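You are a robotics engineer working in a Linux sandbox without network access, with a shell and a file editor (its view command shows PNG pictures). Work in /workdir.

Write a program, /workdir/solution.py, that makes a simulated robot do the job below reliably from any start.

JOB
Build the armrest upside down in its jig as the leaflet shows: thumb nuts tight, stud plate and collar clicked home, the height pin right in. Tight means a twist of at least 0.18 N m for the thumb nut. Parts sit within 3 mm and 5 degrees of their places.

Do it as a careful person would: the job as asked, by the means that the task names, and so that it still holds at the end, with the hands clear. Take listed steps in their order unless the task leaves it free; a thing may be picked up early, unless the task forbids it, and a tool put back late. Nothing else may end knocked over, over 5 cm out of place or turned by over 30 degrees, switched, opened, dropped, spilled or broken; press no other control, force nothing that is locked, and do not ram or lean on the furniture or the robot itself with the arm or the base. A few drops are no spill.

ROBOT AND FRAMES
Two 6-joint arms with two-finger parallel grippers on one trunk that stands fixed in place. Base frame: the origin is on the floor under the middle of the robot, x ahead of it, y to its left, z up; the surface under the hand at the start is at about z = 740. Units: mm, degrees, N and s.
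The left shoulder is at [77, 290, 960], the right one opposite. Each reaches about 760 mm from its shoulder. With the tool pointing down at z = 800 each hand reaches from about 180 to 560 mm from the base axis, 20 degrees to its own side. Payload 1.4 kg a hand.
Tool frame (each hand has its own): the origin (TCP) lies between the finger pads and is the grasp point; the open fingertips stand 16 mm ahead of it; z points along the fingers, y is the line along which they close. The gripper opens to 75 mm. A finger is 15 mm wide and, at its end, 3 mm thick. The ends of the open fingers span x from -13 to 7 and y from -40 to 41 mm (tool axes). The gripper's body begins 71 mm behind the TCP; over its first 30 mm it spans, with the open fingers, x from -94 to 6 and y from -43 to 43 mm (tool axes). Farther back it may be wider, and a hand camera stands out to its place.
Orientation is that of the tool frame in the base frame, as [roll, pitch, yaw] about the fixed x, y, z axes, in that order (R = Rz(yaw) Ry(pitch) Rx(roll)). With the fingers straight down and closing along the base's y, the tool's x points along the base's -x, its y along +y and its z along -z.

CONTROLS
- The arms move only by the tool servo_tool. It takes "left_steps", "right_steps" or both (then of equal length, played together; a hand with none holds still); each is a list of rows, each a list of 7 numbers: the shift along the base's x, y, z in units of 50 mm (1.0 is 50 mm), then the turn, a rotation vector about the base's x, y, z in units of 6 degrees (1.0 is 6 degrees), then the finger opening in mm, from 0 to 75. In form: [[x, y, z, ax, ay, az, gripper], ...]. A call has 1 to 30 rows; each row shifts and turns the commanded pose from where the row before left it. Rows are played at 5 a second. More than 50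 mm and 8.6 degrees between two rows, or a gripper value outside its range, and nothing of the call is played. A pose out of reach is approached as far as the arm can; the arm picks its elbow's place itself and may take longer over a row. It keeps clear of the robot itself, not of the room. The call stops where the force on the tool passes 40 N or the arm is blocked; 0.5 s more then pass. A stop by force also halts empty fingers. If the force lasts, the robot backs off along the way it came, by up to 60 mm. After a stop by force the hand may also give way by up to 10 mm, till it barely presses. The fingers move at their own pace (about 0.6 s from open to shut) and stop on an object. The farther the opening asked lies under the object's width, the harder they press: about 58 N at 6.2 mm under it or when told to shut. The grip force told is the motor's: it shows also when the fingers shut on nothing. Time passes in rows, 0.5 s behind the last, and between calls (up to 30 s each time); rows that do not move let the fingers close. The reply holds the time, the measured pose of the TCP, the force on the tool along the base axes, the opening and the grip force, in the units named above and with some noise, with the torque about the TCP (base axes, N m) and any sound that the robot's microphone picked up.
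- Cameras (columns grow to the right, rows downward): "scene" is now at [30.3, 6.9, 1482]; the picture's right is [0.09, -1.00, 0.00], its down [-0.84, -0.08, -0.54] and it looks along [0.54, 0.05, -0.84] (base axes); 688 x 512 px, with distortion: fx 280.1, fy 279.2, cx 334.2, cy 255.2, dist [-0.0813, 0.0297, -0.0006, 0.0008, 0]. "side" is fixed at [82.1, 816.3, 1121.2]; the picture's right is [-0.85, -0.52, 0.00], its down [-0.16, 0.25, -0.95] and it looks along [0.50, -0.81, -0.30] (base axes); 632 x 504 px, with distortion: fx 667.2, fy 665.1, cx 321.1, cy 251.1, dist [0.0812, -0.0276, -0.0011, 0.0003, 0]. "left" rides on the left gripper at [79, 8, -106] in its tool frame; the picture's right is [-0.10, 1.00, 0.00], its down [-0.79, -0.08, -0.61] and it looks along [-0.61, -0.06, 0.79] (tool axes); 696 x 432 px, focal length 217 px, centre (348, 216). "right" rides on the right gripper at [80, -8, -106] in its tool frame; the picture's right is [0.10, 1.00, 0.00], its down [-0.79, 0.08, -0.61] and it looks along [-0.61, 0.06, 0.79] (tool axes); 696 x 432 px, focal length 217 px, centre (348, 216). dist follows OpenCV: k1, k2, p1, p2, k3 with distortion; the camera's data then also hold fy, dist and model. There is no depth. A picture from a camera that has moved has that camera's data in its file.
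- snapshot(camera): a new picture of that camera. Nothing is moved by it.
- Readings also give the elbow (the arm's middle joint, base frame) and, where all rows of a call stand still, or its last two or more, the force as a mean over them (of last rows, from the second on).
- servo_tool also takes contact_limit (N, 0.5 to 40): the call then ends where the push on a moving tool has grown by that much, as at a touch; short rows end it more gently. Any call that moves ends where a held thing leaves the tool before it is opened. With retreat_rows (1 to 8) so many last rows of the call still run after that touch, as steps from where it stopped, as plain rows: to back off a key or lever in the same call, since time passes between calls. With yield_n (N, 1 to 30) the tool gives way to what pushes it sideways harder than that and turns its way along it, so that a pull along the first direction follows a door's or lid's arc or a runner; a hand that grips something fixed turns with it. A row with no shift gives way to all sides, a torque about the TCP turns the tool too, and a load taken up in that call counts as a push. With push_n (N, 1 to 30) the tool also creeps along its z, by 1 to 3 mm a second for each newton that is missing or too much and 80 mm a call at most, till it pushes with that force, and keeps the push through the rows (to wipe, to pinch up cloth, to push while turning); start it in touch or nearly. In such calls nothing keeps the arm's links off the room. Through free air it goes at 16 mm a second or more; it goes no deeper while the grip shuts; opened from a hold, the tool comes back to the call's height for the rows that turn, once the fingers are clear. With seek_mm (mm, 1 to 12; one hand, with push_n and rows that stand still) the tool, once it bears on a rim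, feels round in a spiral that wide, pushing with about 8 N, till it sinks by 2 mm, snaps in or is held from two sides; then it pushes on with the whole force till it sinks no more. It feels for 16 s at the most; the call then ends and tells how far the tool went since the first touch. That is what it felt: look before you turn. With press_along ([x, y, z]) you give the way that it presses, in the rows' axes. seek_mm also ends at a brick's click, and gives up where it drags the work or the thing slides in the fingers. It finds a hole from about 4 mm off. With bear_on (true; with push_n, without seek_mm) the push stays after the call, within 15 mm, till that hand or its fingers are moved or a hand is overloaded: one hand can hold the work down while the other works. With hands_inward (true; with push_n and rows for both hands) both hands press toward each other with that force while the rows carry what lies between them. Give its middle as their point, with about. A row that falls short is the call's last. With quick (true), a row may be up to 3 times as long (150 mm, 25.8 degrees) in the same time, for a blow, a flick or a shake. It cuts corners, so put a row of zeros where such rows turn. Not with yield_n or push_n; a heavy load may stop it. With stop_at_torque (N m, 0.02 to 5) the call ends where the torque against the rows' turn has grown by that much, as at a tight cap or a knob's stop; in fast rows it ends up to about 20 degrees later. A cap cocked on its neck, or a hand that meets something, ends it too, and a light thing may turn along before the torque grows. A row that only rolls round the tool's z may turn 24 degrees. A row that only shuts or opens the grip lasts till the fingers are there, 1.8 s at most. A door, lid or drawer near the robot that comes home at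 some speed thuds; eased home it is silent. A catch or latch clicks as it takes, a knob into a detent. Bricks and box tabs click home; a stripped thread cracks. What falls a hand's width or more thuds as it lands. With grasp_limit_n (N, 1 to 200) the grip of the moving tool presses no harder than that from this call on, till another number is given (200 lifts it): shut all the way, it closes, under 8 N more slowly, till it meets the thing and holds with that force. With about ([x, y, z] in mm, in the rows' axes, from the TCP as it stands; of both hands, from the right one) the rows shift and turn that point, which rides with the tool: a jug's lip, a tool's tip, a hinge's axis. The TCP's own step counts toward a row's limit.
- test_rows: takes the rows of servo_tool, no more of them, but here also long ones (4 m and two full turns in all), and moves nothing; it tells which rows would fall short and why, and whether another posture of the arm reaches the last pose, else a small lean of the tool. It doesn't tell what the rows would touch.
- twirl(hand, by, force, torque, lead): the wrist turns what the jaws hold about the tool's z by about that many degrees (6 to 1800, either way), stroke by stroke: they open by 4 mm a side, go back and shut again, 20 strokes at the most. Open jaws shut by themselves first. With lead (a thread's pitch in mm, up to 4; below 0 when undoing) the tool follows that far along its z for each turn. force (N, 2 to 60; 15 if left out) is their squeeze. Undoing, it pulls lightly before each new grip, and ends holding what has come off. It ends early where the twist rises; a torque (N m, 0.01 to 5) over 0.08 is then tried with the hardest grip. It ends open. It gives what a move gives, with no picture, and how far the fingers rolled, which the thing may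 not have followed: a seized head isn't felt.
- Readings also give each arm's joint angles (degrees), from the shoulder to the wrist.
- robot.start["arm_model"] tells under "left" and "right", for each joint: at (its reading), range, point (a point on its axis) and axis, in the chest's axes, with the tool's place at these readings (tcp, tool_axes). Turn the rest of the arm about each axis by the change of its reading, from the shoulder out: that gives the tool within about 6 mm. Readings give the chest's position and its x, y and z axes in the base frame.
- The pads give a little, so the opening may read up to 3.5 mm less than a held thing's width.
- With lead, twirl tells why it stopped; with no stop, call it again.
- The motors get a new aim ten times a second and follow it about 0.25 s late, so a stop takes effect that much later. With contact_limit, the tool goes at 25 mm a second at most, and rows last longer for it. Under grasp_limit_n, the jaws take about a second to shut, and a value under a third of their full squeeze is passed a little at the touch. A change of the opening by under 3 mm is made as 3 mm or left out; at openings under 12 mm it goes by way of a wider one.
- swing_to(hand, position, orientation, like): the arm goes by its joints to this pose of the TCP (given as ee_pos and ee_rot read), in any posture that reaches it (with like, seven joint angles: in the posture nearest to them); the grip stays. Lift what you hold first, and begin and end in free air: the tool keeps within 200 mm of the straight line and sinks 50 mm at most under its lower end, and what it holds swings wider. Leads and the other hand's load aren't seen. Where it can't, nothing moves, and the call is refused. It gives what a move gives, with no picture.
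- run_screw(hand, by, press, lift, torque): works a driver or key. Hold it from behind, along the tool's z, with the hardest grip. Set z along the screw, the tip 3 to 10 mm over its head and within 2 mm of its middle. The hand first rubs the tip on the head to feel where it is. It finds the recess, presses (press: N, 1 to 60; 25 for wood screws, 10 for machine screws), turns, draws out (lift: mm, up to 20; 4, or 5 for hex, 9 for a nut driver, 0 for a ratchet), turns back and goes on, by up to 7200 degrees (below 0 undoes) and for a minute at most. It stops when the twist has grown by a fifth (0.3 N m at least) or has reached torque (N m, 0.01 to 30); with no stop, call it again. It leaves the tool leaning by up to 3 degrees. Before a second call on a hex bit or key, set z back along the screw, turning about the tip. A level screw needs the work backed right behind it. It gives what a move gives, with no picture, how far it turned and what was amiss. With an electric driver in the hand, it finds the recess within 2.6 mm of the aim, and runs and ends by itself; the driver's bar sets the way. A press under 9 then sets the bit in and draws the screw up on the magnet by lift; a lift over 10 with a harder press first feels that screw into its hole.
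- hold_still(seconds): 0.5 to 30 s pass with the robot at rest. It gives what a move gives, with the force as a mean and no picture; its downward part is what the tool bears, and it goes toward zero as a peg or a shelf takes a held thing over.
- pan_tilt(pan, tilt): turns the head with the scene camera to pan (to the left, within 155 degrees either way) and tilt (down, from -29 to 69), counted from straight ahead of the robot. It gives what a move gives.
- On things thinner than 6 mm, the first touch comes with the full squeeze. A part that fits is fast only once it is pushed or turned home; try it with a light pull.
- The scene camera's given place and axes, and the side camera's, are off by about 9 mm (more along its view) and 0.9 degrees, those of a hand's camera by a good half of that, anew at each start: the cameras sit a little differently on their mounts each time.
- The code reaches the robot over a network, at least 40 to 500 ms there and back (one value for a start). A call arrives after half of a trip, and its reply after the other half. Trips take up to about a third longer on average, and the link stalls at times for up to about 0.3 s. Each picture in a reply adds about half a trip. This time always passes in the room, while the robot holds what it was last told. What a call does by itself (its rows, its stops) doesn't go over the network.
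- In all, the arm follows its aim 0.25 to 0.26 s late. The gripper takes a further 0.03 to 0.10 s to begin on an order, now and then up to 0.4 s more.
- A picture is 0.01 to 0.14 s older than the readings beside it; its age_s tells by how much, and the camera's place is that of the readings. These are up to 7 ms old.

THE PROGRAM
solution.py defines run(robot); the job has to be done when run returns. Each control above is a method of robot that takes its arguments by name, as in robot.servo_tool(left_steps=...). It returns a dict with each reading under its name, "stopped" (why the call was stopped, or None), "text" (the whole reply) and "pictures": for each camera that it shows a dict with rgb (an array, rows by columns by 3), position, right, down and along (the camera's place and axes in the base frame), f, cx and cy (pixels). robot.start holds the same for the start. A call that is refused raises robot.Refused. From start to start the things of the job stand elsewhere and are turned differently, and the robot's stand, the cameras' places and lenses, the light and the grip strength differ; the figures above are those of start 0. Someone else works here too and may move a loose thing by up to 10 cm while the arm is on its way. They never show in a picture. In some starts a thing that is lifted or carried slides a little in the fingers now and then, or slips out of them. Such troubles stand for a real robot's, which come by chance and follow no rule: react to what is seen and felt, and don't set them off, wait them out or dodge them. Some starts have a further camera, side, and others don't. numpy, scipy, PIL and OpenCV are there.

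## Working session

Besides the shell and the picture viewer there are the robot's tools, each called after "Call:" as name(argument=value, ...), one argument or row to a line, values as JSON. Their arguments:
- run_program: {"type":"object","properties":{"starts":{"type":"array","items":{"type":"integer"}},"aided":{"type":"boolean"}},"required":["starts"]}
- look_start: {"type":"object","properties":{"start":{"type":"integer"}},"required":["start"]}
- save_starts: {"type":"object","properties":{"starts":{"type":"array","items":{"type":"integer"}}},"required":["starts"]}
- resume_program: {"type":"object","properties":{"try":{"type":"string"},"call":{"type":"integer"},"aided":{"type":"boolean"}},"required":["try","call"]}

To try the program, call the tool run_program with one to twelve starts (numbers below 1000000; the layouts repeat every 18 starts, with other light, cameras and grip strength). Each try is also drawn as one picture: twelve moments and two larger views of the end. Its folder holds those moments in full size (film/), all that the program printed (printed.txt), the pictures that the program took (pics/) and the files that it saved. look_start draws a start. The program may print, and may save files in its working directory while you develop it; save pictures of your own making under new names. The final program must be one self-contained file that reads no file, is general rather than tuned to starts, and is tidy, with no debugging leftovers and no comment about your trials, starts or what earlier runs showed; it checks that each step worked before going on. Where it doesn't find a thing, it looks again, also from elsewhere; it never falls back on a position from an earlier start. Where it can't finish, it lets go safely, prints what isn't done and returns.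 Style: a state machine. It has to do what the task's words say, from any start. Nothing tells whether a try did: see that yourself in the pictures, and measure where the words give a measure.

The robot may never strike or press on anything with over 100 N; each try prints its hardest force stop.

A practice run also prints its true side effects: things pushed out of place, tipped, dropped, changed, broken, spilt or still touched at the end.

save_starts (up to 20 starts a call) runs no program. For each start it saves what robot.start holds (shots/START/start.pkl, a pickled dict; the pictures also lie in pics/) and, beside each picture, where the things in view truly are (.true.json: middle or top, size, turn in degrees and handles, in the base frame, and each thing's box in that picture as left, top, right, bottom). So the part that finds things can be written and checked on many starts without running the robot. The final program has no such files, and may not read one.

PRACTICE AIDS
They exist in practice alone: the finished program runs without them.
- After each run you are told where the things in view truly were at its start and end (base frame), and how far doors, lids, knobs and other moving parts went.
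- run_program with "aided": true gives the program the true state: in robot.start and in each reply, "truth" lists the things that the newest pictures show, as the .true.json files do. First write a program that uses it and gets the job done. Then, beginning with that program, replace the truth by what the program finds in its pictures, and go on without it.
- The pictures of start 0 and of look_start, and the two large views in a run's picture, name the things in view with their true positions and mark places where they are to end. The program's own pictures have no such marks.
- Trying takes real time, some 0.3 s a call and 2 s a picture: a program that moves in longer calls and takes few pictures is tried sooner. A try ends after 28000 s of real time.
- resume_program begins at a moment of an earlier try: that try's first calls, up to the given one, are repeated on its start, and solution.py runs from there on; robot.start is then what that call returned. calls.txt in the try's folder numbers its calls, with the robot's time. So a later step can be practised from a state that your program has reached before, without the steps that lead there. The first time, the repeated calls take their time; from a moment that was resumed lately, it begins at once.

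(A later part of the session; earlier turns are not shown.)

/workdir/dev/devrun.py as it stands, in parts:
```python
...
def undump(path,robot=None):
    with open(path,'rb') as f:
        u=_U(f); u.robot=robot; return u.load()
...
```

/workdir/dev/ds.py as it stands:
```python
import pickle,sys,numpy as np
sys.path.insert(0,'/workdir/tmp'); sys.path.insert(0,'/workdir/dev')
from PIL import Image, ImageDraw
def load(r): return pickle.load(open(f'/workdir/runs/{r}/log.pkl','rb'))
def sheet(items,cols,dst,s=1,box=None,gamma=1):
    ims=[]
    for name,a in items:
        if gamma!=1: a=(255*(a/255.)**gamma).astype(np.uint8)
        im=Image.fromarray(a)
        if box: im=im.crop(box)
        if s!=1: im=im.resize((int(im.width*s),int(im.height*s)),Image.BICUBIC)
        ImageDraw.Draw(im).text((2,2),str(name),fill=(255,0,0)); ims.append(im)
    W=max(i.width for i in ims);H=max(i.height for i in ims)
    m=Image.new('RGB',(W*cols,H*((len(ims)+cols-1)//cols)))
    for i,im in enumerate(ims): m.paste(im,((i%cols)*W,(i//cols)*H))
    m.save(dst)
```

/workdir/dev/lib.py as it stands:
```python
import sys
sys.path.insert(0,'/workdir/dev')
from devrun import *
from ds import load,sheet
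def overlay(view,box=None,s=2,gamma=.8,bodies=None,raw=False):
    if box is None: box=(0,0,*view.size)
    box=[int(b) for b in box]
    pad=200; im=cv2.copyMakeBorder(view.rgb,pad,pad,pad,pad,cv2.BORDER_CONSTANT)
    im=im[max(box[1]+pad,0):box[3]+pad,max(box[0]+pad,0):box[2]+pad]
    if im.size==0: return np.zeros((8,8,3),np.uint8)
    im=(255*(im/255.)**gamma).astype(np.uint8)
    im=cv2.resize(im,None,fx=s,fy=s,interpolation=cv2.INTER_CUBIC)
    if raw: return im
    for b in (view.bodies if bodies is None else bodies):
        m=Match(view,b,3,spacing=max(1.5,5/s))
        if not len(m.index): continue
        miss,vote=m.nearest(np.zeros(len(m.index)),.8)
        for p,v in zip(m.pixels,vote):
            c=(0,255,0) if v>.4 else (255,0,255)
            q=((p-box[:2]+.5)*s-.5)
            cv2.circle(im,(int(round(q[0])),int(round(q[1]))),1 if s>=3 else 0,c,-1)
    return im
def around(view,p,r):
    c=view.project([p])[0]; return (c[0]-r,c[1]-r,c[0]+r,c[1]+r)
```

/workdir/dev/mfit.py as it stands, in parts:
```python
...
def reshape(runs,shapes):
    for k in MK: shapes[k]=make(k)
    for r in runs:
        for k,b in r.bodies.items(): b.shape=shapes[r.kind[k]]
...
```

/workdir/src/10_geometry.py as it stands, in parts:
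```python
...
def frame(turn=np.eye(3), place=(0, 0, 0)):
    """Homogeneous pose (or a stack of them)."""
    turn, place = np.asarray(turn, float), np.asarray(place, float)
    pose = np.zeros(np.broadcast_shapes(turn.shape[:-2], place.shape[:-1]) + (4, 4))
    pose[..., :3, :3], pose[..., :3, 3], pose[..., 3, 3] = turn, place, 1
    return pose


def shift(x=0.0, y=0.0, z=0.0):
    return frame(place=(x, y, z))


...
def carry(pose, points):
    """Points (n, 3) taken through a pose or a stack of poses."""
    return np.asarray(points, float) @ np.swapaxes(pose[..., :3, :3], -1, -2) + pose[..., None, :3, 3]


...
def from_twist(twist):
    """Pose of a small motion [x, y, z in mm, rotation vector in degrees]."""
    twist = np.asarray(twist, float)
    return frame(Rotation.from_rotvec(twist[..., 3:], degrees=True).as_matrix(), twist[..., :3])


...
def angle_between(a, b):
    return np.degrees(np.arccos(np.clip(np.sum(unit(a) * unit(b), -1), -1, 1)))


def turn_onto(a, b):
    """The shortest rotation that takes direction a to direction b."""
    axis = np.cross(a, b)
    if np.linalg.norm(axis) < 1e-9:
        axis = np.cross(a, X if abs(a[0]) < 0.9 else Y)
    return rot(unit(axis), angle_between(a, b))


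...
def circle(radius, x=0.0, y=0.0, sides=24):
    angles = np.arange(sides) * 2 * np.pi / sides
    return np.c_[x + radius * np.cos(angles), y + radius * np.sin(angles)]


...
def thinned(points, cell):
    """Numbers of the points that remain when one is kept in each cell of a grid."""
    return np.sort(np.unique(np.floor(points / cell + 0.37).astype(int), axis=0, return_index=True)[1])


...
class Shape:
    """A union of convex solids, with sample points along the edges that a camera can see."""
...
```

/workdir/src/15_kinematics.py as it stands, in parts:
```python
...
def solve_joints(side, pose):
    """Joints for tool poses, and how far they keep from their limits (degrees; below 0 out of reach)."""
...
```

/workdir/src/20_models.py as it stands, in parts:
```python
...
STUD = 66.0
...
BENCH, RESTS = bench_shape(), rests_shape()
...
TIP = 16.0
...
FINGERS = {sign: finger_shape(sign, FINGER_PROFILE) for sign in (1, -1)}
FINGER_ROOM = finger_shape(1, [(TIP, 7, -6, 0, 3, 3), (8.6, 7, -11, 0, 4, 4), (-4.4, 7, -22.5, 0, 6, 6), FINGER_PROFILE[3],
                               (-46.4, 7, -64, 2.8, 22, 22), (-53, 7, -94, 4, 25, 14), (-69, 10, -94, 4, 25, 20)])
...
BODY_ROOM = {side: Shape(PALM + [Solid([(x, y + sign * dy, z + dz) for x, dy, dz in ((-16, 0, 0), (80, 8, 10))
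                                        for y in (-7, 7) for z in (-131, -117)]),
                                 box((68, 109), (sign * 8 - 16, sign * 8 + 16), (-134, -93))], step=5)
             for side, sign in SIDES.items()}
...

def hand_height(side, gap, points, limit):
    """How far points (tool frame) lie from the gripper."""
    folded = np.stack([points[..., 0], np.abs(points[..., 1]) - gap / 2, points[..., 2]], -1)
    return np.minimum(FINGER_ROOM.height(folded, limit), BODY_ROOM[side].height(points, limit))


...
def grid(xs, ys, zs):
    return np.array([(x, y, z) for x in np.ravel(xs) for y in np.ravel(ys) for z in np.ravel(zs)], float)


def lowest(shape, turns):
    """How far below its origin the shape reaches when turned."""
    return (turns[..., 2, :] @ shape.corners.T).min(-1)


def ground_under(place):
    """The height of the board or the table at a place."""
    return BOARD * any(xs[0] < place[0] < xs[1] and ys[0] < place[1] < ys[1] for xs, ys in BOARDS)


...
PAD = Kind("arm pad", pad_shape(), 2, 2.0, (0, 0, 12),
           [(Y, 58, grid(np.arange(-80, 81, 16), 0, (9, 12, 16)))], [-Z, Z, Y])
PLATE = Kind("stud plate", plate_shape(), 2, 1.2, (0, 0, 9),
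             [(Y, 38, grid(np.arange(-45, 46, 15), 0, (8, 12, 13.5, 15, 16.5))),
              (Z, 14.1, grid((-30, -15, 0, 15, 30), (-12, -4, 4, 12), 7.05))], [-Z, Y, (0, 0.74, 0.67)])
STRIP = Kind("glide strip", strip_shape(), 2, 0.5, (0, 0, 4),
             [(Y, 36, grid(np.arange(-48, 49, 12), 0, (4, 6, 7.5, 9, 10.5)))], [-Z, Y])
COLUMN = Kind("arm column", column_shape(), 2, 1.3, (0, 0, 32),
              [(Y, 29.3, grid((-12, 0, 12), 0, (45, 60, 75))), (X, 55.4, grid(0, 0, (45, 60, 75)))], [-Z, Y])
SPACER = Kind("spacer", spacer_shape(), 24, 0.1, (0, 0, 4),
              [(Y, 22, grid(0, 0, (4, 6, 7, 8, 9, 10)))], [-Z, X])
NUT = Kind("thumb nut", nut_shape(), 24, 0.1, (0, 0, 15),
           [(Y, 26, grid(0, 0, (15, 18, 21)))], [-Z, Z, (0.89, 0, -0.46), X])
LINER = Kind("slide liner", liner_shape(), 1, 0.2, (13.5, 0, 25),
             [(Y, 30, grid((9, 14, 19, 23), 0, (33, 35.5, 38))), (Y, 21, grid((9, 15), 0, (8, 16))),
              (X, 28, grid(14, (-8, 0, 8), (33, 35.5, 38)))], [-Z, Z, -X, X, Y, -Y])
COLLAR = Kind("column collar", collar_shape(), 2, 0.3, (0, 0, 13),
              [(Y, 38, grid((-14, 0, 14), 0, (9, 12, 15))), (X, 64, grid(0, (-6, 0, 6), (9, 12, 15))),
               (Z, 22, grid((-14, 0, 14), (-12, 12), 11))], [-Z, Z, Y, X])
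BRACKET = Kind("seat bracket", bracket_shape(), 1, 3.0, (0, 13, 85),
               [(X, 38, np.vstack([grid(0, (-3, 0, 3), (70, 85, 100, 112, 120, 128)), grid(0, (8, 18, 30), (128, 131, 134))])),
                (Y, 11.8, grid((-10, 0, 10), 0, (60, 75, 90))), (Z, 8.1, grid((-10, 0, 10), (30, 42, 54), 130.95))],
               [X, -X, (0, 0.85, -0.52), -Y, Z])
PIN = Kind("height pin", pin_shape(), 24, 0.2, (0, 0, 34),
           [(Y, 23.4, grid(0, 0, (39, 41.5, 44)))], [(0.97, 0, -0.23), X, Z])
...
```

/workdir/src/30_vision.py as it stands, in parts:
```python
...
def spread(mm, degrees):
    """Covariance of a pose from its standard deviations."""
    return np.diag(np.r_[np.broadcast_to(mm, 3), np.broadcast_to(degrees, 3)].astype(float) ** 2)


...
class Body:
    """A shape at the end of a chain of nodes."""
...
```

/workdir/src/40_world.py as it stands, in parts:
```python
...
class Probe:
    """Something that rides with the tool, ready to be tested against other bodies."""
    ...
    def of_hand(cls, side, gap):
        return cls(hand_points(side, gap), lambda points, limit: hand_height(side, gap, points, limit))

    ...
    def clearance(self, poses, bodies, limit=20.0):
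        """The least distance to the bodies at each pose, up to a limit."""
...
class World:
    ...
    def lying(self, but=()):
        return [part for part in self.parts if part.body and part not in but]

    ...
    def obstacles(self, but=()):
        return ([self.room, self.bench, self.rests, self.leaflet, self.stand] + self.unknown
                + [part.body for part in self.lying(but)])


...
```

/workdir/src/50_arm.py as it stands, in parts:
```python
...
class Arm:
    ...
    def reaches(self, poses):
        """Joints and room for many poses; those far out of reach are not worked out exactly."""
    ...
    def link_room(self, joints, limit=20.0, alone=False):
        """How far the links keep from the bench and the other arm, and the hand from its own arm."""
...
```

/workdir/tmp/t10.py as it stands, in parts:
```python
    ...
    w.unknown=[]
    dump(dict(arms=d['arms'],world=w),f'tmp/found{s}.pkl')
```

```bash
cd /workdir; cat > src/70_plan.py <<'E'
# ---------------------------------------------------------------- ways to take a part and to put it

PAD_POINTS = np.array([point for point in grid(np.arange(-21, 6, 2.0), 0, np.arange(-6, 14, 1.5))
                       if FINGERS[1].height(point[None] + 1.5 * Y)[0] < 0])


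def skin(shape, tools, reach):
    """How far to either side the shape extends in front of each point of the finger pads."""
    origins, way = carry(tools, PAD_POINTS).astype(np.float32), tools[:, None, :3, 1].astype(np.float32)
    sides = np.full((2,) + origins.shape[:2], -np.inf)
    for solid in shape.solids:
        planes = solid.planes.astype(np.float32)
        slope = way @ planes[:, :3].T
        cut = -(origins @ planes[:, :3].T + planes[:, 3]) / np.where(np.abs(slope) < 1e-6, 1e-6, slope)
        enter = np.maximum(np.where(slope <= -1e-6, cut, -np.inf).max(2), -reach)
        leave = np.minimum(np.where(slope > -1e-6, cut, np.inf).min(2), reach)
        sides = np.where(enter < leave, np.maximum(sides, [leave, -enter]), sides)
    return sides


class Grasps:
    """Poses of the tool, in a part's own frame, in which the fingers pinch it well."""

    known = {}

    def __init__(self, kind, askew):
        found, dice = [], np.random.default_rng(0)
        for axis, width, anchors in kind.pinches[:1 if askew and kind is not PLATE else None]:
            turns = np.concatenate([turn_onto(Y, sign * axis) @ rot(Y, np.arange(0, 360, 10)) for sign in (1, -1)])
            tools = frame(turns, anchors[:, None]).reshape(-1, 4, 4)
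            skews = np.zeros(len(tools))
            if askew:
                tools = tools[dice.integers(len(tools), size=7000)]
                twists = dice.uniform(-1, 1, (len(tools), 6)) * [4, 0, 4, 22, 0, 22]
                tools, skews = tools @ from_twist(twists), np.linalg.norm(twists[:, 3:], axis=1)
                tools, skews = tools[skews < 23], skews[skews < 23]
            for first in range(0, len(tools), 500):
                found.append(self.rated(kind, width, tools[first:first + 500] @ shift(z=5 - TIP), skews[first:first + 500]))
        self.poses, self.widths, self.costs, self.skews = map(np.concatenate, zip(*found))

    @staticmethod
    def rated(kind, width, tools, skews):
        """Centres the tools; their costs grow as the pads meet less of the part or its weight twists them more."""
        sides = skin(kind.shape, tools, width / 2 + 6)
        half = np.maximum(sides.max(2), 0)
        touch = sides > half[..., None] - 1.4
        count = np.maximum(touch.sum(2), 1)
        middles = touch @ PAD_POINTS / count[..., None]
        lever = np.sum(touch * np.linalg.norm(PAD_POINTS - middles[:, :, None], axis=3), 2) / count
        depth = TIP - np.where(touch, PAD_POINTS[:, 2], TIP).min(2).max(0)
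        tools = tools @ frame(place=np.outer(half[0] - half[1], Y) / 2)
        arm = np.linalg.norm(carry(inv(tools), [kind.balance])[:, 0] - middles.mean(0), axis=1)
        costs = (12 / count.min(0) + 4 / np.maximum(depth - 2.5, 0.1) + (skews / 10) ** 2
                 + 0.08 * kind.weight * arm / np.maximum(lever.mean(0), 0.1))
        widths = np.where(skews > 0, 2 * np.ceil(half.sum(0) / 2), width)
        good = (count.min(0) >= 4) & (costs < 11) & (np.linalg.norm(middles[0] - middles[1], axis=1) < 0.5 * width)
        for gap in np.unique(widths[good]):
            some = np.flatnonzero(good & (widths == gap))
            good[some] = Probe.of_hand("left", gap + 4).clearance(tools[some], [Body(kind.shape, [])], 3) > 1
        return tools[good], widths[good], costs[good], skews[good]

    @classmethod
    def of(cls, kind, askew=False):
        if (kind, askew) not in cls.known:
            cls.known[kind, askew] = cls(kind, askew)
        return cls.known[kind, askew]

    def only(self, some):
        part = copy.copy(self)
        part.poses, part.widths, part.costs, part.skews = self.poses[some], self.widths[some], self.costs[some], self.skews[some]
        return part

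    def varied(self, costs, most):
        """Numbers of the cheapest grasp from each of several directions."""
        order = np.argsort(costs)[:np.isfinite(costs).sum()]
        return order[thinned(self.poses[order, :3, 1:3].reshape(-1, 6), 0.22)[:most]] if len(order) else order


def strain(arm, tools, exact=True):
    """A cost for tool poses that grows near the limits of the arm; infinite beyond them."""
    joints, room = arm.reaches(tools) if exact else solve_joints(arm.side, inv(arm.world.base) @ tools)
    room = room if exact else room - 5
    cost = 5 / np.maximum(room, 1) + (angle_between(tools[..., :3, 2], -Z) / 65) ** 2 + (joints[..., 4] / 75) ** 2
    return np.where((room > 3.5) & (joints[..., 2] < 155), cost, np.inf), joints


def cramped(room):
    return np.where(room > 0.8, 3 / np.maximum(room, 0.8) - 3 / 8, np.inf)


def holding(arm, poses, grasps, bodies):
    """The cost of holding a part at each of some poses by each of some grasps."""
    tools = poses[:, None] @ grasps.poses
    costs = np.full(tools.shape[:2], np.inf)
    pose, grasp = np.nonzero(tools[..., 2, 2] < 0.2)
    cost, joints = strain(arm, tools[pose, grasp])
    for width in np.unique(grasps.widths[grasp[np.isfinite(cost)]]):
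        some = np.flatnonzero(np.isfinite(cost) & (grasps.widths[grasp] == width))
        room = Probe.of_hand(arm.side, min(width + 7, 75)).clearance(tools[pose[some], grasp[some]], bodies, 8)
        costs[pose[some], grasp[some]] = cost[some] + cramped(np.minimum(room, arm.link_room(joints[some], 8, alone=True)))
    return costs


class Places:
    """Free places on the bench where a part can be laid down in order to take it anew."""

    def __init__(self, world, part, keep_off=()):
        kind, self.part = part.kind, part
        spots = grid(np.arange(-250, 131, 15), np.arange(-420, 381, 15), 0)
        spots[:, 2] = [ground_under(spot) for spot in spots]
        reach = kind.shape.radius + 8
        around = spots[:, None] + np.c_[np.vstack([circle(reach, sides=16), circle(reach / 2, sides=8)]), np.zeros(24)]
        level = np.all((BENCH.height(around * [1, 1, 0] + 4 * Z, 1) < 0) == (spots[:, 2:] > 0), 1)
        room = np.min([body.shape.height(carry(inv(body.pose), spots + (spots[:, 2:] + 4) * 0 + height * Z), reach + 70)
                       for body in [world.leaflet, world.rests, ASIDE] + [other.body for other in world.lying([part])] + list(keep_off)
                       for height in (4, 30)], 0) - reach
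        chosen = []
        for k in np.argsort(-room + 0.05 * np.abs(spots[:, 0] + 150)):
            if level[k] and room[k] > 8 and len(chosen) < 7 and all(np.linalg.norm(spots[k] - spot) > 90 for spot in chosen):
                chosen.append(spots[k])
        downs = np.vstack([kind.rests, kind.rests * np.array([-1, -1, 1])][:1 + (len(kind.symmetries) > 1)])
        self.rests = frame(np.array([turn_onto(down, -Z) for down in downs[thinned(downs, 0.01)]]))
        self.rests[:, :3, 3] = -(self.rests[:, :3, :3] @ kind.shape.centre)
        self.rests[:, 2, 3] = -lowest(kind.shape, self.rests[:, :3, :3])
        self.stands = frame(rot(Z, np.arange(0, 360, 20)), np.reshape(chosen, (-1, 1, 3))).reshape(-1, 4, 4)
        self.leaning = [self.leans(rest) for rest in self.rests]

    def leans(self, rest):
        """Poses on an edge from which the part tips back onto this rest, and their costs."""
        kind = self.part.kind
        poses, costs = [rest], [0.0]
        for axis in (X, -X, Y, -Y):
            angles = np.arange(0, 71, 5.0)
            leaned = frame(rot(axis, angles)) @ rest
            leaned[:, 2, 3] = -lowest(kind.shape, leaned[:, :3, :3])
            rise = carry(leaned, [kind.balance])[:, 0, 2] - carry(rest, [kind.balance])[0, 2]
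            for k in range(2, len(angles) - 3):
                if np.diff(rise[:k + 4]).min() > 0 and rise[k] < 13:
                    poses.append(leaned[k])
                    costs.append(0.5 + angles[k] / 20 + rise[k] / 6)
        return np.array(poses), np.array(costs)

    def costs(self, arm, grasps, lean):
        """For each rest, stand and grasp the cost of holding the part there, and its pose on each rest."""
        costs = np.full((len(self.rests), len(self.stands), len(grasps.poses)), np.inf)
        chosen = np.zeros((len(self.rests), len(grasps.poses), 4, 4))
        for k, (poses, extra) in enumerate(self.leaning):
            tools = poses[:None if lean else 1, None] @ grasps.poses
            rooms = np.zeros(tools.shape[:2])
            for width in np.unique(grasps.widths):
                some, outline = grasps.widths == width, hand_corners(arm.side, min(width + 7, 75))
                rooms[:, some] = (tools[:, some, 2, :3] @ outline.T).min(2) + tools[:, some, 2, 3]
            cost = cramped(np.minimum(rooms, 8)) + extra[:len(tools), None] + (angle_between(tools[..., :3, 2], -Z) / 50) ** 2
            best, cost = cost.argmin(0), cost.min(0)
            chosen[k], some = poses[best], np.flatnonzero(np.isfinite(cost))
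            costs[k][:, some] = cost[some] + strain(arm, self.stands[:, None] @ tools[best[some], some], exact=False)[0]
        return costs, chosen


class Plan:
    """The cheapest way to bring one part to its seat, or only out of the way, by as many grasps as it takes."""

    EXTRA_LEG = 4.0

    def __init__(self, world, arms, part, seat=None, keep_off=()):
        self.world, self.arms, self.part, self.seat, self.keep_off = world, arms, part, seat, keep_off
        self.places = self.values = None

    def seating(self, arm, grasps):
        """For each way of letting go at the seat and each grasp the cost, and the part's poses for these ways."""
        if not self.seat:
            return np.full((1, len(grasps.poses)), np.inf), None
        poses, extra = self.seat.releases()
        return holding(arm, poses, grasps, self.world.obstacles([self.part])) + extra[:, None], poses

    def weigh_places(self):
        """Works out what it would still cost to finish from each place."""
        self.places = Places(self.world, self.part, self.keep_off)
        self.values = np.zeros((len(self.places.rests), len(self.places.stands)))
        if not self.seat or not self.values.size:
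            return
        every, tables = Grasps.of(self.part.kind), []
        for arm in self.arms:
            seating = self.seating(arm, every)[0].min(0)
            some = np.union1d(every.varied(seating + every.costs, 70), every.varied(every.costs, 110)[::1 + len(every.poses) // 900])
            grasps = every.only(some)
            tables.append((self.places.costs(arm, grasps, False)[0] + grasps.costs, self.places.costs(arm, grasps, True)[0], seating[some]))
        self.values += np.inf
        for _ in range(2):
            self.values = np.min([(lift + np.minimum(seating, self.EXTRA_LEG + 2 + (drop + self.values[..., None]).min((0, 1)))).min(2)
                                  for lift, drop, seating in tables], 0)

    def laying(self, arm, grasps):
        """For each grasp the cost of going on by way of the table."""
        if self.places is None:
            self.weigh_places()
        costs, poses = self.places.costs(arm, grasps, True)
        return self.EXTRA_LEG + costs + self.values[..., None], poses

    def picks(self):
        """Ways to take the part where it lies, the best first: cost, arm, grasp and the tool's pose."""
        kind, found = self.part.kind, []
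        twins = self.part.pose @ kind.symmetries[:None if kind.round else 1]
        for askew in (False, True):
            if askew and (kind not in (PAD, PLATE, STRIP) or min([np.inf] + [offer[0] for offer in found]) < 6):
                break
            every, offers = Grasps.of(kind, askew), []
            for arm in self.arms:
                lifting = holding(arm, twins, every, self.world.obstacles([self.part])) + every.costs
                some = np.flatnonzero(np.isfinite(lifting.min(0)))
                grasps, lifting = every.only(some), lifting[:, some]
                offers.append((arm, grasps, lifting, self.seating(arm, grasps)[0].min(0) if len(some) else np.zeros(0)))
            direct = min((lifting.min(0) + onward).min(initial=np.inf) for _, _, lifting, onward in offers)
            for arm, grasps, lifting, onward in offers:
                some = grasps.varied(lifting.min(0), 100)
                if len(some) and direct > lifting.min() + self.EXTRA_LEG + 4:
                    onward[some] = np.minimum(onward[some], self.laying(arm, grasps.only(some))[0].min((0, 1), initial=np.inf))
                total = lifting + onward
                for k in grasps.varied(total.min(0), 12):
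                    twin = total[:, k].argmin()
                    found.append((total[twin, k], arm, grasps.only([k]), twins[twin] @ grasps.poses[k]))
        return sorted(found, key=lambda offer: offer[0])
E
python - <<'E'
p='/workdir/src/20_models.py'; s=open(p).read()
s=s.replace('''def hand_height(''','''def hand_corners(side, gap):
    finger = FINGER_ROOM.corners + [0, gap / 2, 0]
    return np.vstack([finger, finger * [1, -1, 1], BODY_ROOM[side].corners])


def hand_height(''')
open(p,'w').write(s)
p='/workdir/src/70_plan.py'; s=open(p).read()
s=s.replace("spots + (spots[:, 2:] + 4) * 0 + height * Z","spots + height * Z")
s=s.replace('''class Places:''','''ASIDE = Body(Shape([box((-60, 60), (-135, 135), (0, 60)), box((20, 60), (-385, -315), (0, 60))], step=100), [])


class Places:''')
open(p,'w').write(s)
E
cat > src/68_seats.py <<'E'
# ---------------------------------------------------------------- where the parts belong

ACROSS = rot(Z, 90)


class Seat:
    """The place of one part in the armrest."""

    def __init__(self, kind, pose, mate, travel, shorts=(0,), out=Z):
        self.kind, self.nominal, self.mate = kind, pose, mate
        self.travel = travel  # mm from where the part first can touch to its place
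        self.shorts = np.array(shorts, float)  # mm short of its place at which the fingers may let go
        self.way_out = np.asarray(out, float)
        self.part = None

    @property
    def drift(self):
        """How far the part that this one mates with lies off its drawn place."""
        if not self.mate or not self.mate.part:
            return np.eye(4)
        return self.mate.kind.twin(self.mate.part.pose, self.mate.nominal) @ inv(self.mate.nominal)

    @property
    def pose(self):
        return self.drift @ self.nominal

    @property
    def out(self):
        return self.drift[:3, :3] @ self.way_out

    def releases(self):
        """Poses at which the part may be let go, and what each costs."""
        poses = frame(place=np.outer(self.shorts, self.out))[:, None] @ self.pose @ self.kind.symmetries
        return poses.reshape(-1, 4, 4), np.repeat((self.shorts - self.shorts[0]) / min(self.travel / 3, 15), len(self.kind.symmetries))


def armrest():
    """The seats in the order of the leaflet."""
    pad = Seat(PAD, frame(ACROSS, (0, 0, 8)), None, 20)
    plate = Seat(PLATE, frame(ACROSS, (0, 0, 28)), pad, 6, (0, 2))
    strip = Seat(STRIP, frame(ACROSS, (0, 0, 42)), plate, 34)
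    column = Seat(COLUMN, frame(ACROSS, (0, 0, 50)), plate, 26)
    spacers = [Seat(SPACER, frame(ACROSS, (0, y, 56)), plate, 20, (0, 3, 6)) for y in (STUD, -STUD)]
    nuts = [Seat(NUT, frame(ACROSS, (0, y, 64)), plate, 12, (10,)) for y in (STUD, -STUD)]
    liners = [Seat(LINER, frame(rot(Z, 90 * sign), (0, 0.4 * sign, 115.4)), column, 30.6, (0, 4)) for sign in (1, -1)]
    collar = Seat(COLLAR, frame(ACROSS, (0, 0, 137.5)), column, 18)
    bracket = Seat(BRACKET, frame(ACROSS.T, (0, 0, 56)), column, 103.5, (0, 12, 24, 36, 48, 60))
    pin = Seat(PIN, frame(rot(Y, -90), (19.3, 0, 92)), column, 34, (0, 6, 12), out=-X)
    return [pad, plate, strip, column] + spacers + nuts + liners + [collar, bracket, pin]
E
cat > tmp/t11.py <<'E'
import sys,time; sys.path.insert(0,'dev')
from lib import *
for s in map(int,sys.argv[1:]):
    d=undump(f'tmp/found{s}.pkl'); w=d['world']; out=[]; t=time.time()
    for p,seat in zip(w.parts,armrest()):
        pl=Plan(w,d['arms'],p,seat); f=pl.picks()
        if not f: out.append(p.kind.name.split()[-1]+' NONE')
        else:
            c,a,g,T=f[0]; direct=np.isfinite(pl.seating(a,g)[0].min())
            out.append('%s %s%.0f%s%s'%(p.kind.name.split()[-1],a.side[0],c,'' if direct else ' RG',' sk%.0f'%g.skews[0] if g.skews[0] else ''))
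        p.put(seat.nominal,spread(1,1)); p.seated=True
    print(s,'; '.join(out),'%.0fs'%(time.time()-t),flush=True)
E
(timeout 550 python tmp/t11.py 0 1 2 3 4 5 6 7 8 > tmp/o1.txt 2>&1 &  timeout 550 python tmp/t11.py 9 10 11 12 13 14 15 16 17 > tmp/o2.txt 2>&1; wait); cat tmp/o1.txt tmp/o2.txt
```

```text
0 pad r7 sk12; plate l15 RG; strip l3 sk5; column l1; spacer NONE; spacer r8; nut r3; nut l3; liner r2; liner r12 RG; collar r2; bracket r5; pin r3 22s
1 pad l6 sk7; plate l15 RG sk3; strip l4; column l1; spacer l6; spacer r5; nut l2; nut r1; liner r3; liner r7 RG; collar r2; bracket r12 RG; pin r3 11s
2 pad r1; plate l4; strip l5 sk8; column l1; spacer r8; spacer r4; nut r2; nut r1; liner r3; liner r2; collar r1; bracket r6; pin r3 8s
3 pad NONE; plate l4; strip l8 sk11; column l1; spacer l6; spacer r5; nut l2; nut r1; liner r3; liner r2; collar r2; bracket NONE; pin r3 7s
4 pad r1; plate l15 RG; strip l5 sk4; column l1; spacer r5; spacer r6; nut r1; nut r1; liner r2; liner r2; collar r1; bracket r4; pin r3 9s
5 pad l18 RG sk19; plate l4; strip l4 sk7; column l1; spacer NONE; spacer r5; nut r3; nut r1; liner r3; liner r9 RG; collar r2; bracket r11 RG; pin r3 15s
6 pad r2; plate l16 RG sk3; strip NONE; column l2; spacer r7; spacer r7; nut r3; nut r1; liner r8 RG; liner r8 RG; collar r2; bracket r12 RG; pin r3 9s
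7 pad r1; plate l15 RG; strip l5 sk8; column l1; spacer r8; spacer r5; nut r1; nut r1; liner r7 RG; liner r2; collar r1; bracket r14 RG; pin r3 10s
8 pad NONE; plate l16 RG; strip NONE; column l1; spacer r8; spacer r6; nut r3; nut r1; liner r3; liner r9 RG; collar r2; bracket r5; pin r3 8s
9 pad l11 RG sk12; plate l4; strip l4 sk5; column l1; spacer r9; spacer r5; nut r3; nut r2; liner r4; liner r2; collar r2; bracket r7; pin r3 14s
10 pad r5 sk12; plate l6; strip l5 sk4; column l1; spacer NONE; spacer r5; nut r3; nut r1; liner r2; liner r2; collar r1; bracket r12 RG; pin r3 11s
11 pad r1; plate l4; strip l8 sk8; column l1; spacer l7; spacer r4; nut r2; nut r1; liner r2; liner r2; collar r2; bracket r7; pin r3 8s
12 pad l1; plate l4; strip l3; column l1; spacer l7; spacer r6; nut l2; nut r1; liner r3; liner r7 RG; collar r2; bracket r12 RG; pin r3 9s
13 pad l5 sk8; plate l4; strip l5 sk8; column l1; spacer r8; spacer r5; nut r2; nut r1; liner r3; liner r8 RG; collar r1; bracket r12 RG; pin r3 10s
14 pad r1; plate l4; strip l4 sk6; column l1; spacer r7; spacer r6; nut r2; nut r1; liner r2; liner r2; collar r1; bracket r3; pin r3 8s
15 pad r2; plate l5; strip NONE; column l1; spacer r8; spacer r6; nut r3; nut r13 RG; liner r5; liner r3; collar r2; bracket r3; pin r3 7s
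16 pad l1; plate l16 RG sk4; strip l5 sk8; column l1; spacer r8; spacer r4; nut r2; nut r1; liner r3; liner r3; collar r1; bracket r10 RG; pin r3 12s
17 pad r1; plate r5; strip r9 sk14; column r2; spacer r5; spacer r4; nut r1; nut r1; liner r2; liner r7 RG; collar r1; bracket r4; pin r3 10s
```

```bash
cd /workdir; ls -la . src dev tmp | head -120; wc -l src/*.py
```

```text
.:
total 48
drwxr-xr-x 10 agent agent 4096 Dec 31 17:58 .
drwxr-xr-x 22 root  root  4096 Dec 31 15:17 ..
drwxr-xr-x  3 agent agent 4096 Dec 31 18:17 dev
drwxr-xr-x  2 agent agent 4096 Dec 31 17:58 old
drwxr-xr-x  2 agent agent 4096 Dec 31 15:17 pics
drwxr-xr-x 29 agent agent 4096 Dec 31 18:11 runs
drwxr-xr-x 28 agent agent 4096 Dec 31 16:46 shots
-rw-r--r--  1 agent agent  648 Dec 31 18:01 solution.py
drwxr-xr-x  2 agent agent 4096 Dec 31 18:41 src
drwxr-xr-x  3 agent agent 4096 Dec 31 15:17 start0
drwxr-xr-x  2 agent agent 4096 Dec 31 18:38 tmp

dev:
total 68
drwxr-xr-x  3 agent agent 4096 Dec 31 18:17 .
drwxr-xr-x 10 agent agent 4096 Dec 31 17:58 ..
drwxr-xr-x  2 agent agent 4096 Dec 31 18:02 __pycache__
-rw-r--r--  1 agent agent 3181 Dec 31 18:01 devrun.py
-rw-r--r--  1 agent agent  779 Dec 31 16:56 ds.py
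-rw-r--r--  1 agent agent 3477 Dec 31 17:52 gfit.py
-rw-r--r--  1 agent agent 1502 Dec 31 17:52 gpar.json
-rw-r--r--  1 agent agent 1502 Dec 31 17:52 gpar2.json
-rw-r--r--  1 agent agent 5860 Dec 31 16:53 kin0.py
-rw-r--r--  1 agent agent 1073 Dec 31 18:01 lib.py
-rw-r--r--  1 agent agent 6064 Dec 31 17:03 mfit.py
-rw-r--r--  1 agent agent 2137 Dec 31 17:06 par.json
-rw-r--r--  1 agent agent 4794 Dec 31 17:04 pmodels.py
-rw-r--r--  1 agent agent 1011 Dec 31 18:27 sets.py

src:
total 132
drwxr-xr-x  2 agent agent  4096 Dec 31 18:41 .
drwxr-xr-x 10 agent agent  4096 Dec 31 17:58 ..
-rw-r--r--  1 agent agent   209 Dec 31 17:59 00_head.py
-rw-r--r--  1 agent agent 10865 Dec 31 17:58 10_geometry.py
-rw-r--r--  1 agent agent  4419 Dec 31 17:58 15_kinematics.py
-rw-r--r--  1 agent agent 12465 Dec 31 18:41 20_models.py
-rw-r--r--  1 agent agent 13100 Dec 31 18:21 30_vision.py
-rw-r--r--  1 agent agent  5354 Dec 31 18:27 40_world.py
-rw-r--r--  1 agent agent 19714 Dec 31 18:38 50_arm.py
-rw-r--r--  1 agent agent  2069 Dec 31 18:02 60_survey.py
-rw-r--r--  1 agent agent 14586 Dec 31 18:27 62_detect.py
-rw-r--r--  1 agent agent  2326 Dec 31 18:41 68_seats.py
-rw-r--r--  1 agent agent 12934 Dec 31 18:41 70_plan.py

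tmp:
total 52028
drwxr-xr-x  2 agent agent    4096 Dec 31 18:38 .
drwxr-xr-x 10 agent agent    4096 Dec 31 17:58 ..
-rw-r--r--  1 agent agent   24887 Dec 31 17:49 007_start2.pkl
-rw-r--r--  1 agent agent   24887 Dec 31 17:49 007_start4.pkl
-rw-r--r--  1 agent agent 1531927 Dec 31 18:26 a.png
-rw-r--r--  1 agent agent 1192274 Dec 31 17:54 b.png
-rw-r--r--  1 agent agent    2346 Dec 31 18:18 boot0.pkl
-rw-r--r--  1 agent agent    2346 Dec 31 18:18 boot1.pkl
-rw-r--r--  1 agent agent    2346 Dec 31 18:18 boot10.pkl
-rw-r--r--  1 agent agent    2346 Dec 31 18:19 boot11.pkl
-rw-r--r--  1 agent agent    2346 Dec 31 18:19 boot12.pkl
-rw-r--r--  1 agent agent    2346 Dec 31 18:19 boot13.pkl
-rw-r--r--  1 agent agent    2346 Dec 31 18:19 boot14.pkl
-rw-r--r--  1 agent agent    2346 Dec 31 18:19 boot15.pkl
-rw-r--r--  1 agent agent    2346 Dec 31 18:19 boot16.pkl
-rw-r--r--  1 agent agent    2346 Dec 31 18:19 boot17.pkl
-rw-r--r--  1 agent agent    2346 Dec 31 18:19 boot2.pkl
-rw-r--r--  1 agent agent    2346 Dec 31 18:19 boot3.pkl
-rw-r--r--  1 agent agent    2346 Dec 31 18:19 boot4.pkl
-rw-r--r--  1 agent agent    2346 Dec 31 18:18 boot5.pkl
-rw-r--r--  1 agent agent    2346 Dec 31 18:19 boot6.pkl
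-rw-r--r--  1 agent agent    2346 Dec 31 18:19 boot7.pkl
-rw-r--r--  1 agent agent    2346 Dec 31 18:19 boot8.pkl
-rw-r--r--  1 agent agent    2346 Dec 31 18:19 boot9.pkl
-rw-r--r--  1 agent agent  590284 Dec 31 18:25 c0.png
-rw-r--r--  1 agent agent  756202 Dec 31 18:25 c1.png
-rw-r--r--  1 agent agent  534098 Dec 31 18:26 c10.png
-rw-r--r--  1 agent agent  460820 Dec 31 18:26 c14.png
-rw-r--r--  1 agent agent  750835 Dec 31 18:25 c5.png
-rw-r--r--  1 agent agent  489749 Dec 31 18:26 c7.png
-rw-r--r--  1 agent agent 4648483 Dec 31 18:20 colours.pkl
-rw-r--r--  1 agent agent     338 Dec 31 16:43 crop.py
-rw-r--r--  1 agent agent 1905629 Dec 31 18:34 found0.pkl
-rw-r--r--  1 agent agent 1911874 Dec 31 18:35 found1.pkl
-rw-r--r--  1 agent agent 1909154 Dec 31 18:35 found10.pkl
-rw-r--r--  1 agent agent 1910161 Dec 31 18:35 found11.pkl
-rw-r--r--  1 agent agent 1911883 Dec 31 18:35 found12.pkl
-rw-r--r--  1 agent agent 1902682 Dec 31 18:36 found13.pkl
-rw-r--r--  1 agent agent 1896425 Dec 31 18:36 found14.pkl
-rw-r--r--  1 agent agent 1910155 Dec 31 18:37 found15.pkl
-rw-r--r--  1 agent agent 1911895 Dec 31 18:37 found16.pkl
-rw-r--r--  1 agent agent 1909678 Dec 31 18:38 found17.pkl
-rw-r--r--  1 agent agent 1911967 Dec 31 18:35 found2.pkl
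-rw-r--r--  1 agent agent 1910158 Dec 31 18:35 found3.pkl
-rw-r--r--  1 agent agent 1911885 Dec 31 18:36 found4.pkl
-rw-r--r--  1 agent agent 1902675 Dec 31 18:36 found5.pkl
-rw-r--r--  1 agent agent 1909640 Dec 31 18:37 found6.pkl
-rw-r--r--  1 agent agent 1918809 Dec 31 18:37 found7.pkl
-rw-r--r--  1 agent agent 1902735 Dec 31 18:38 found8.pkl
-rw-r--r--  1 agent agent 1911870 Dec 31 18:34 found9.pkl
-rw-r--r--  1 agent agent     450 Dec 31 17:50 g1.py
-rw-r--r--  1 agent agent    1694 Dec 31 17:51 g2.py
-rw-r--r--  1 agent agent    1779 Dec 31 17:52 g3.py
-rw-r--r--  1 agent agent     404 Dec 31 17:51 g4.py
-rw-r--r--  1 agent agent     825 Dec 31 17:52 g5.py
-rw-r--r--  1 agent agent    2202 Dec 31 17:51 gn.pkl
-rw-r--r--  1 agent agent    1120 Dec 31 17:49 h1.py
-rw-r--r--  1 agent agent    1322 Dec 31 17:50 h2.py
-rw-r--r--  1 agent agent     539 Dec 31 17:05 k1.py
-rw-r--r--  1 agent agent    1802 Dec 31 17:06 k2.py
-rw-r--r--  1 agent agent     547 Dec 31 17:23 lay.py
-rw-r--r--  1 agent agent     685 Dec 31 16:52 mont.py
-rw-r--r--  1 agent agent    1319 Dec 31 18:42 o1.txt
-rw-r--r--  1 agent agent    1289 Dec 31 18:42 o2.txt
-rw-r--r--  1 agent agent    1136 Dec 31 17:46 pairs.pkl
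-rw-r--r--  1 agent agent     788 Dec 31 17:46 plan_g.py
-rw-r--r--  1 agent agent 2563877 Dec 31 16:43 side0.png
-rw-r--r--  1 agent agent 2644095 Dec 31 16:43 side1.png
-rw-r--r--  1 agent agent 2366408 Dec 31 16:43 side2.png
-rw-r--r--  1 agent agent   63404 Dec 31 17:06 state.pkl
   11 src/00_head.py
  241 src/10_geometry.py
   84 src/15_kinematics.py
  236 src/20_models.py
  273 src/30_vision.py
  121 src/40_world.py
  384 src/50_arm.py
   39 src/60_survey.py
  258 src/62_detect.py
   49 src/68_seats.py
  225 src/70_plan.py
 1921 total
```

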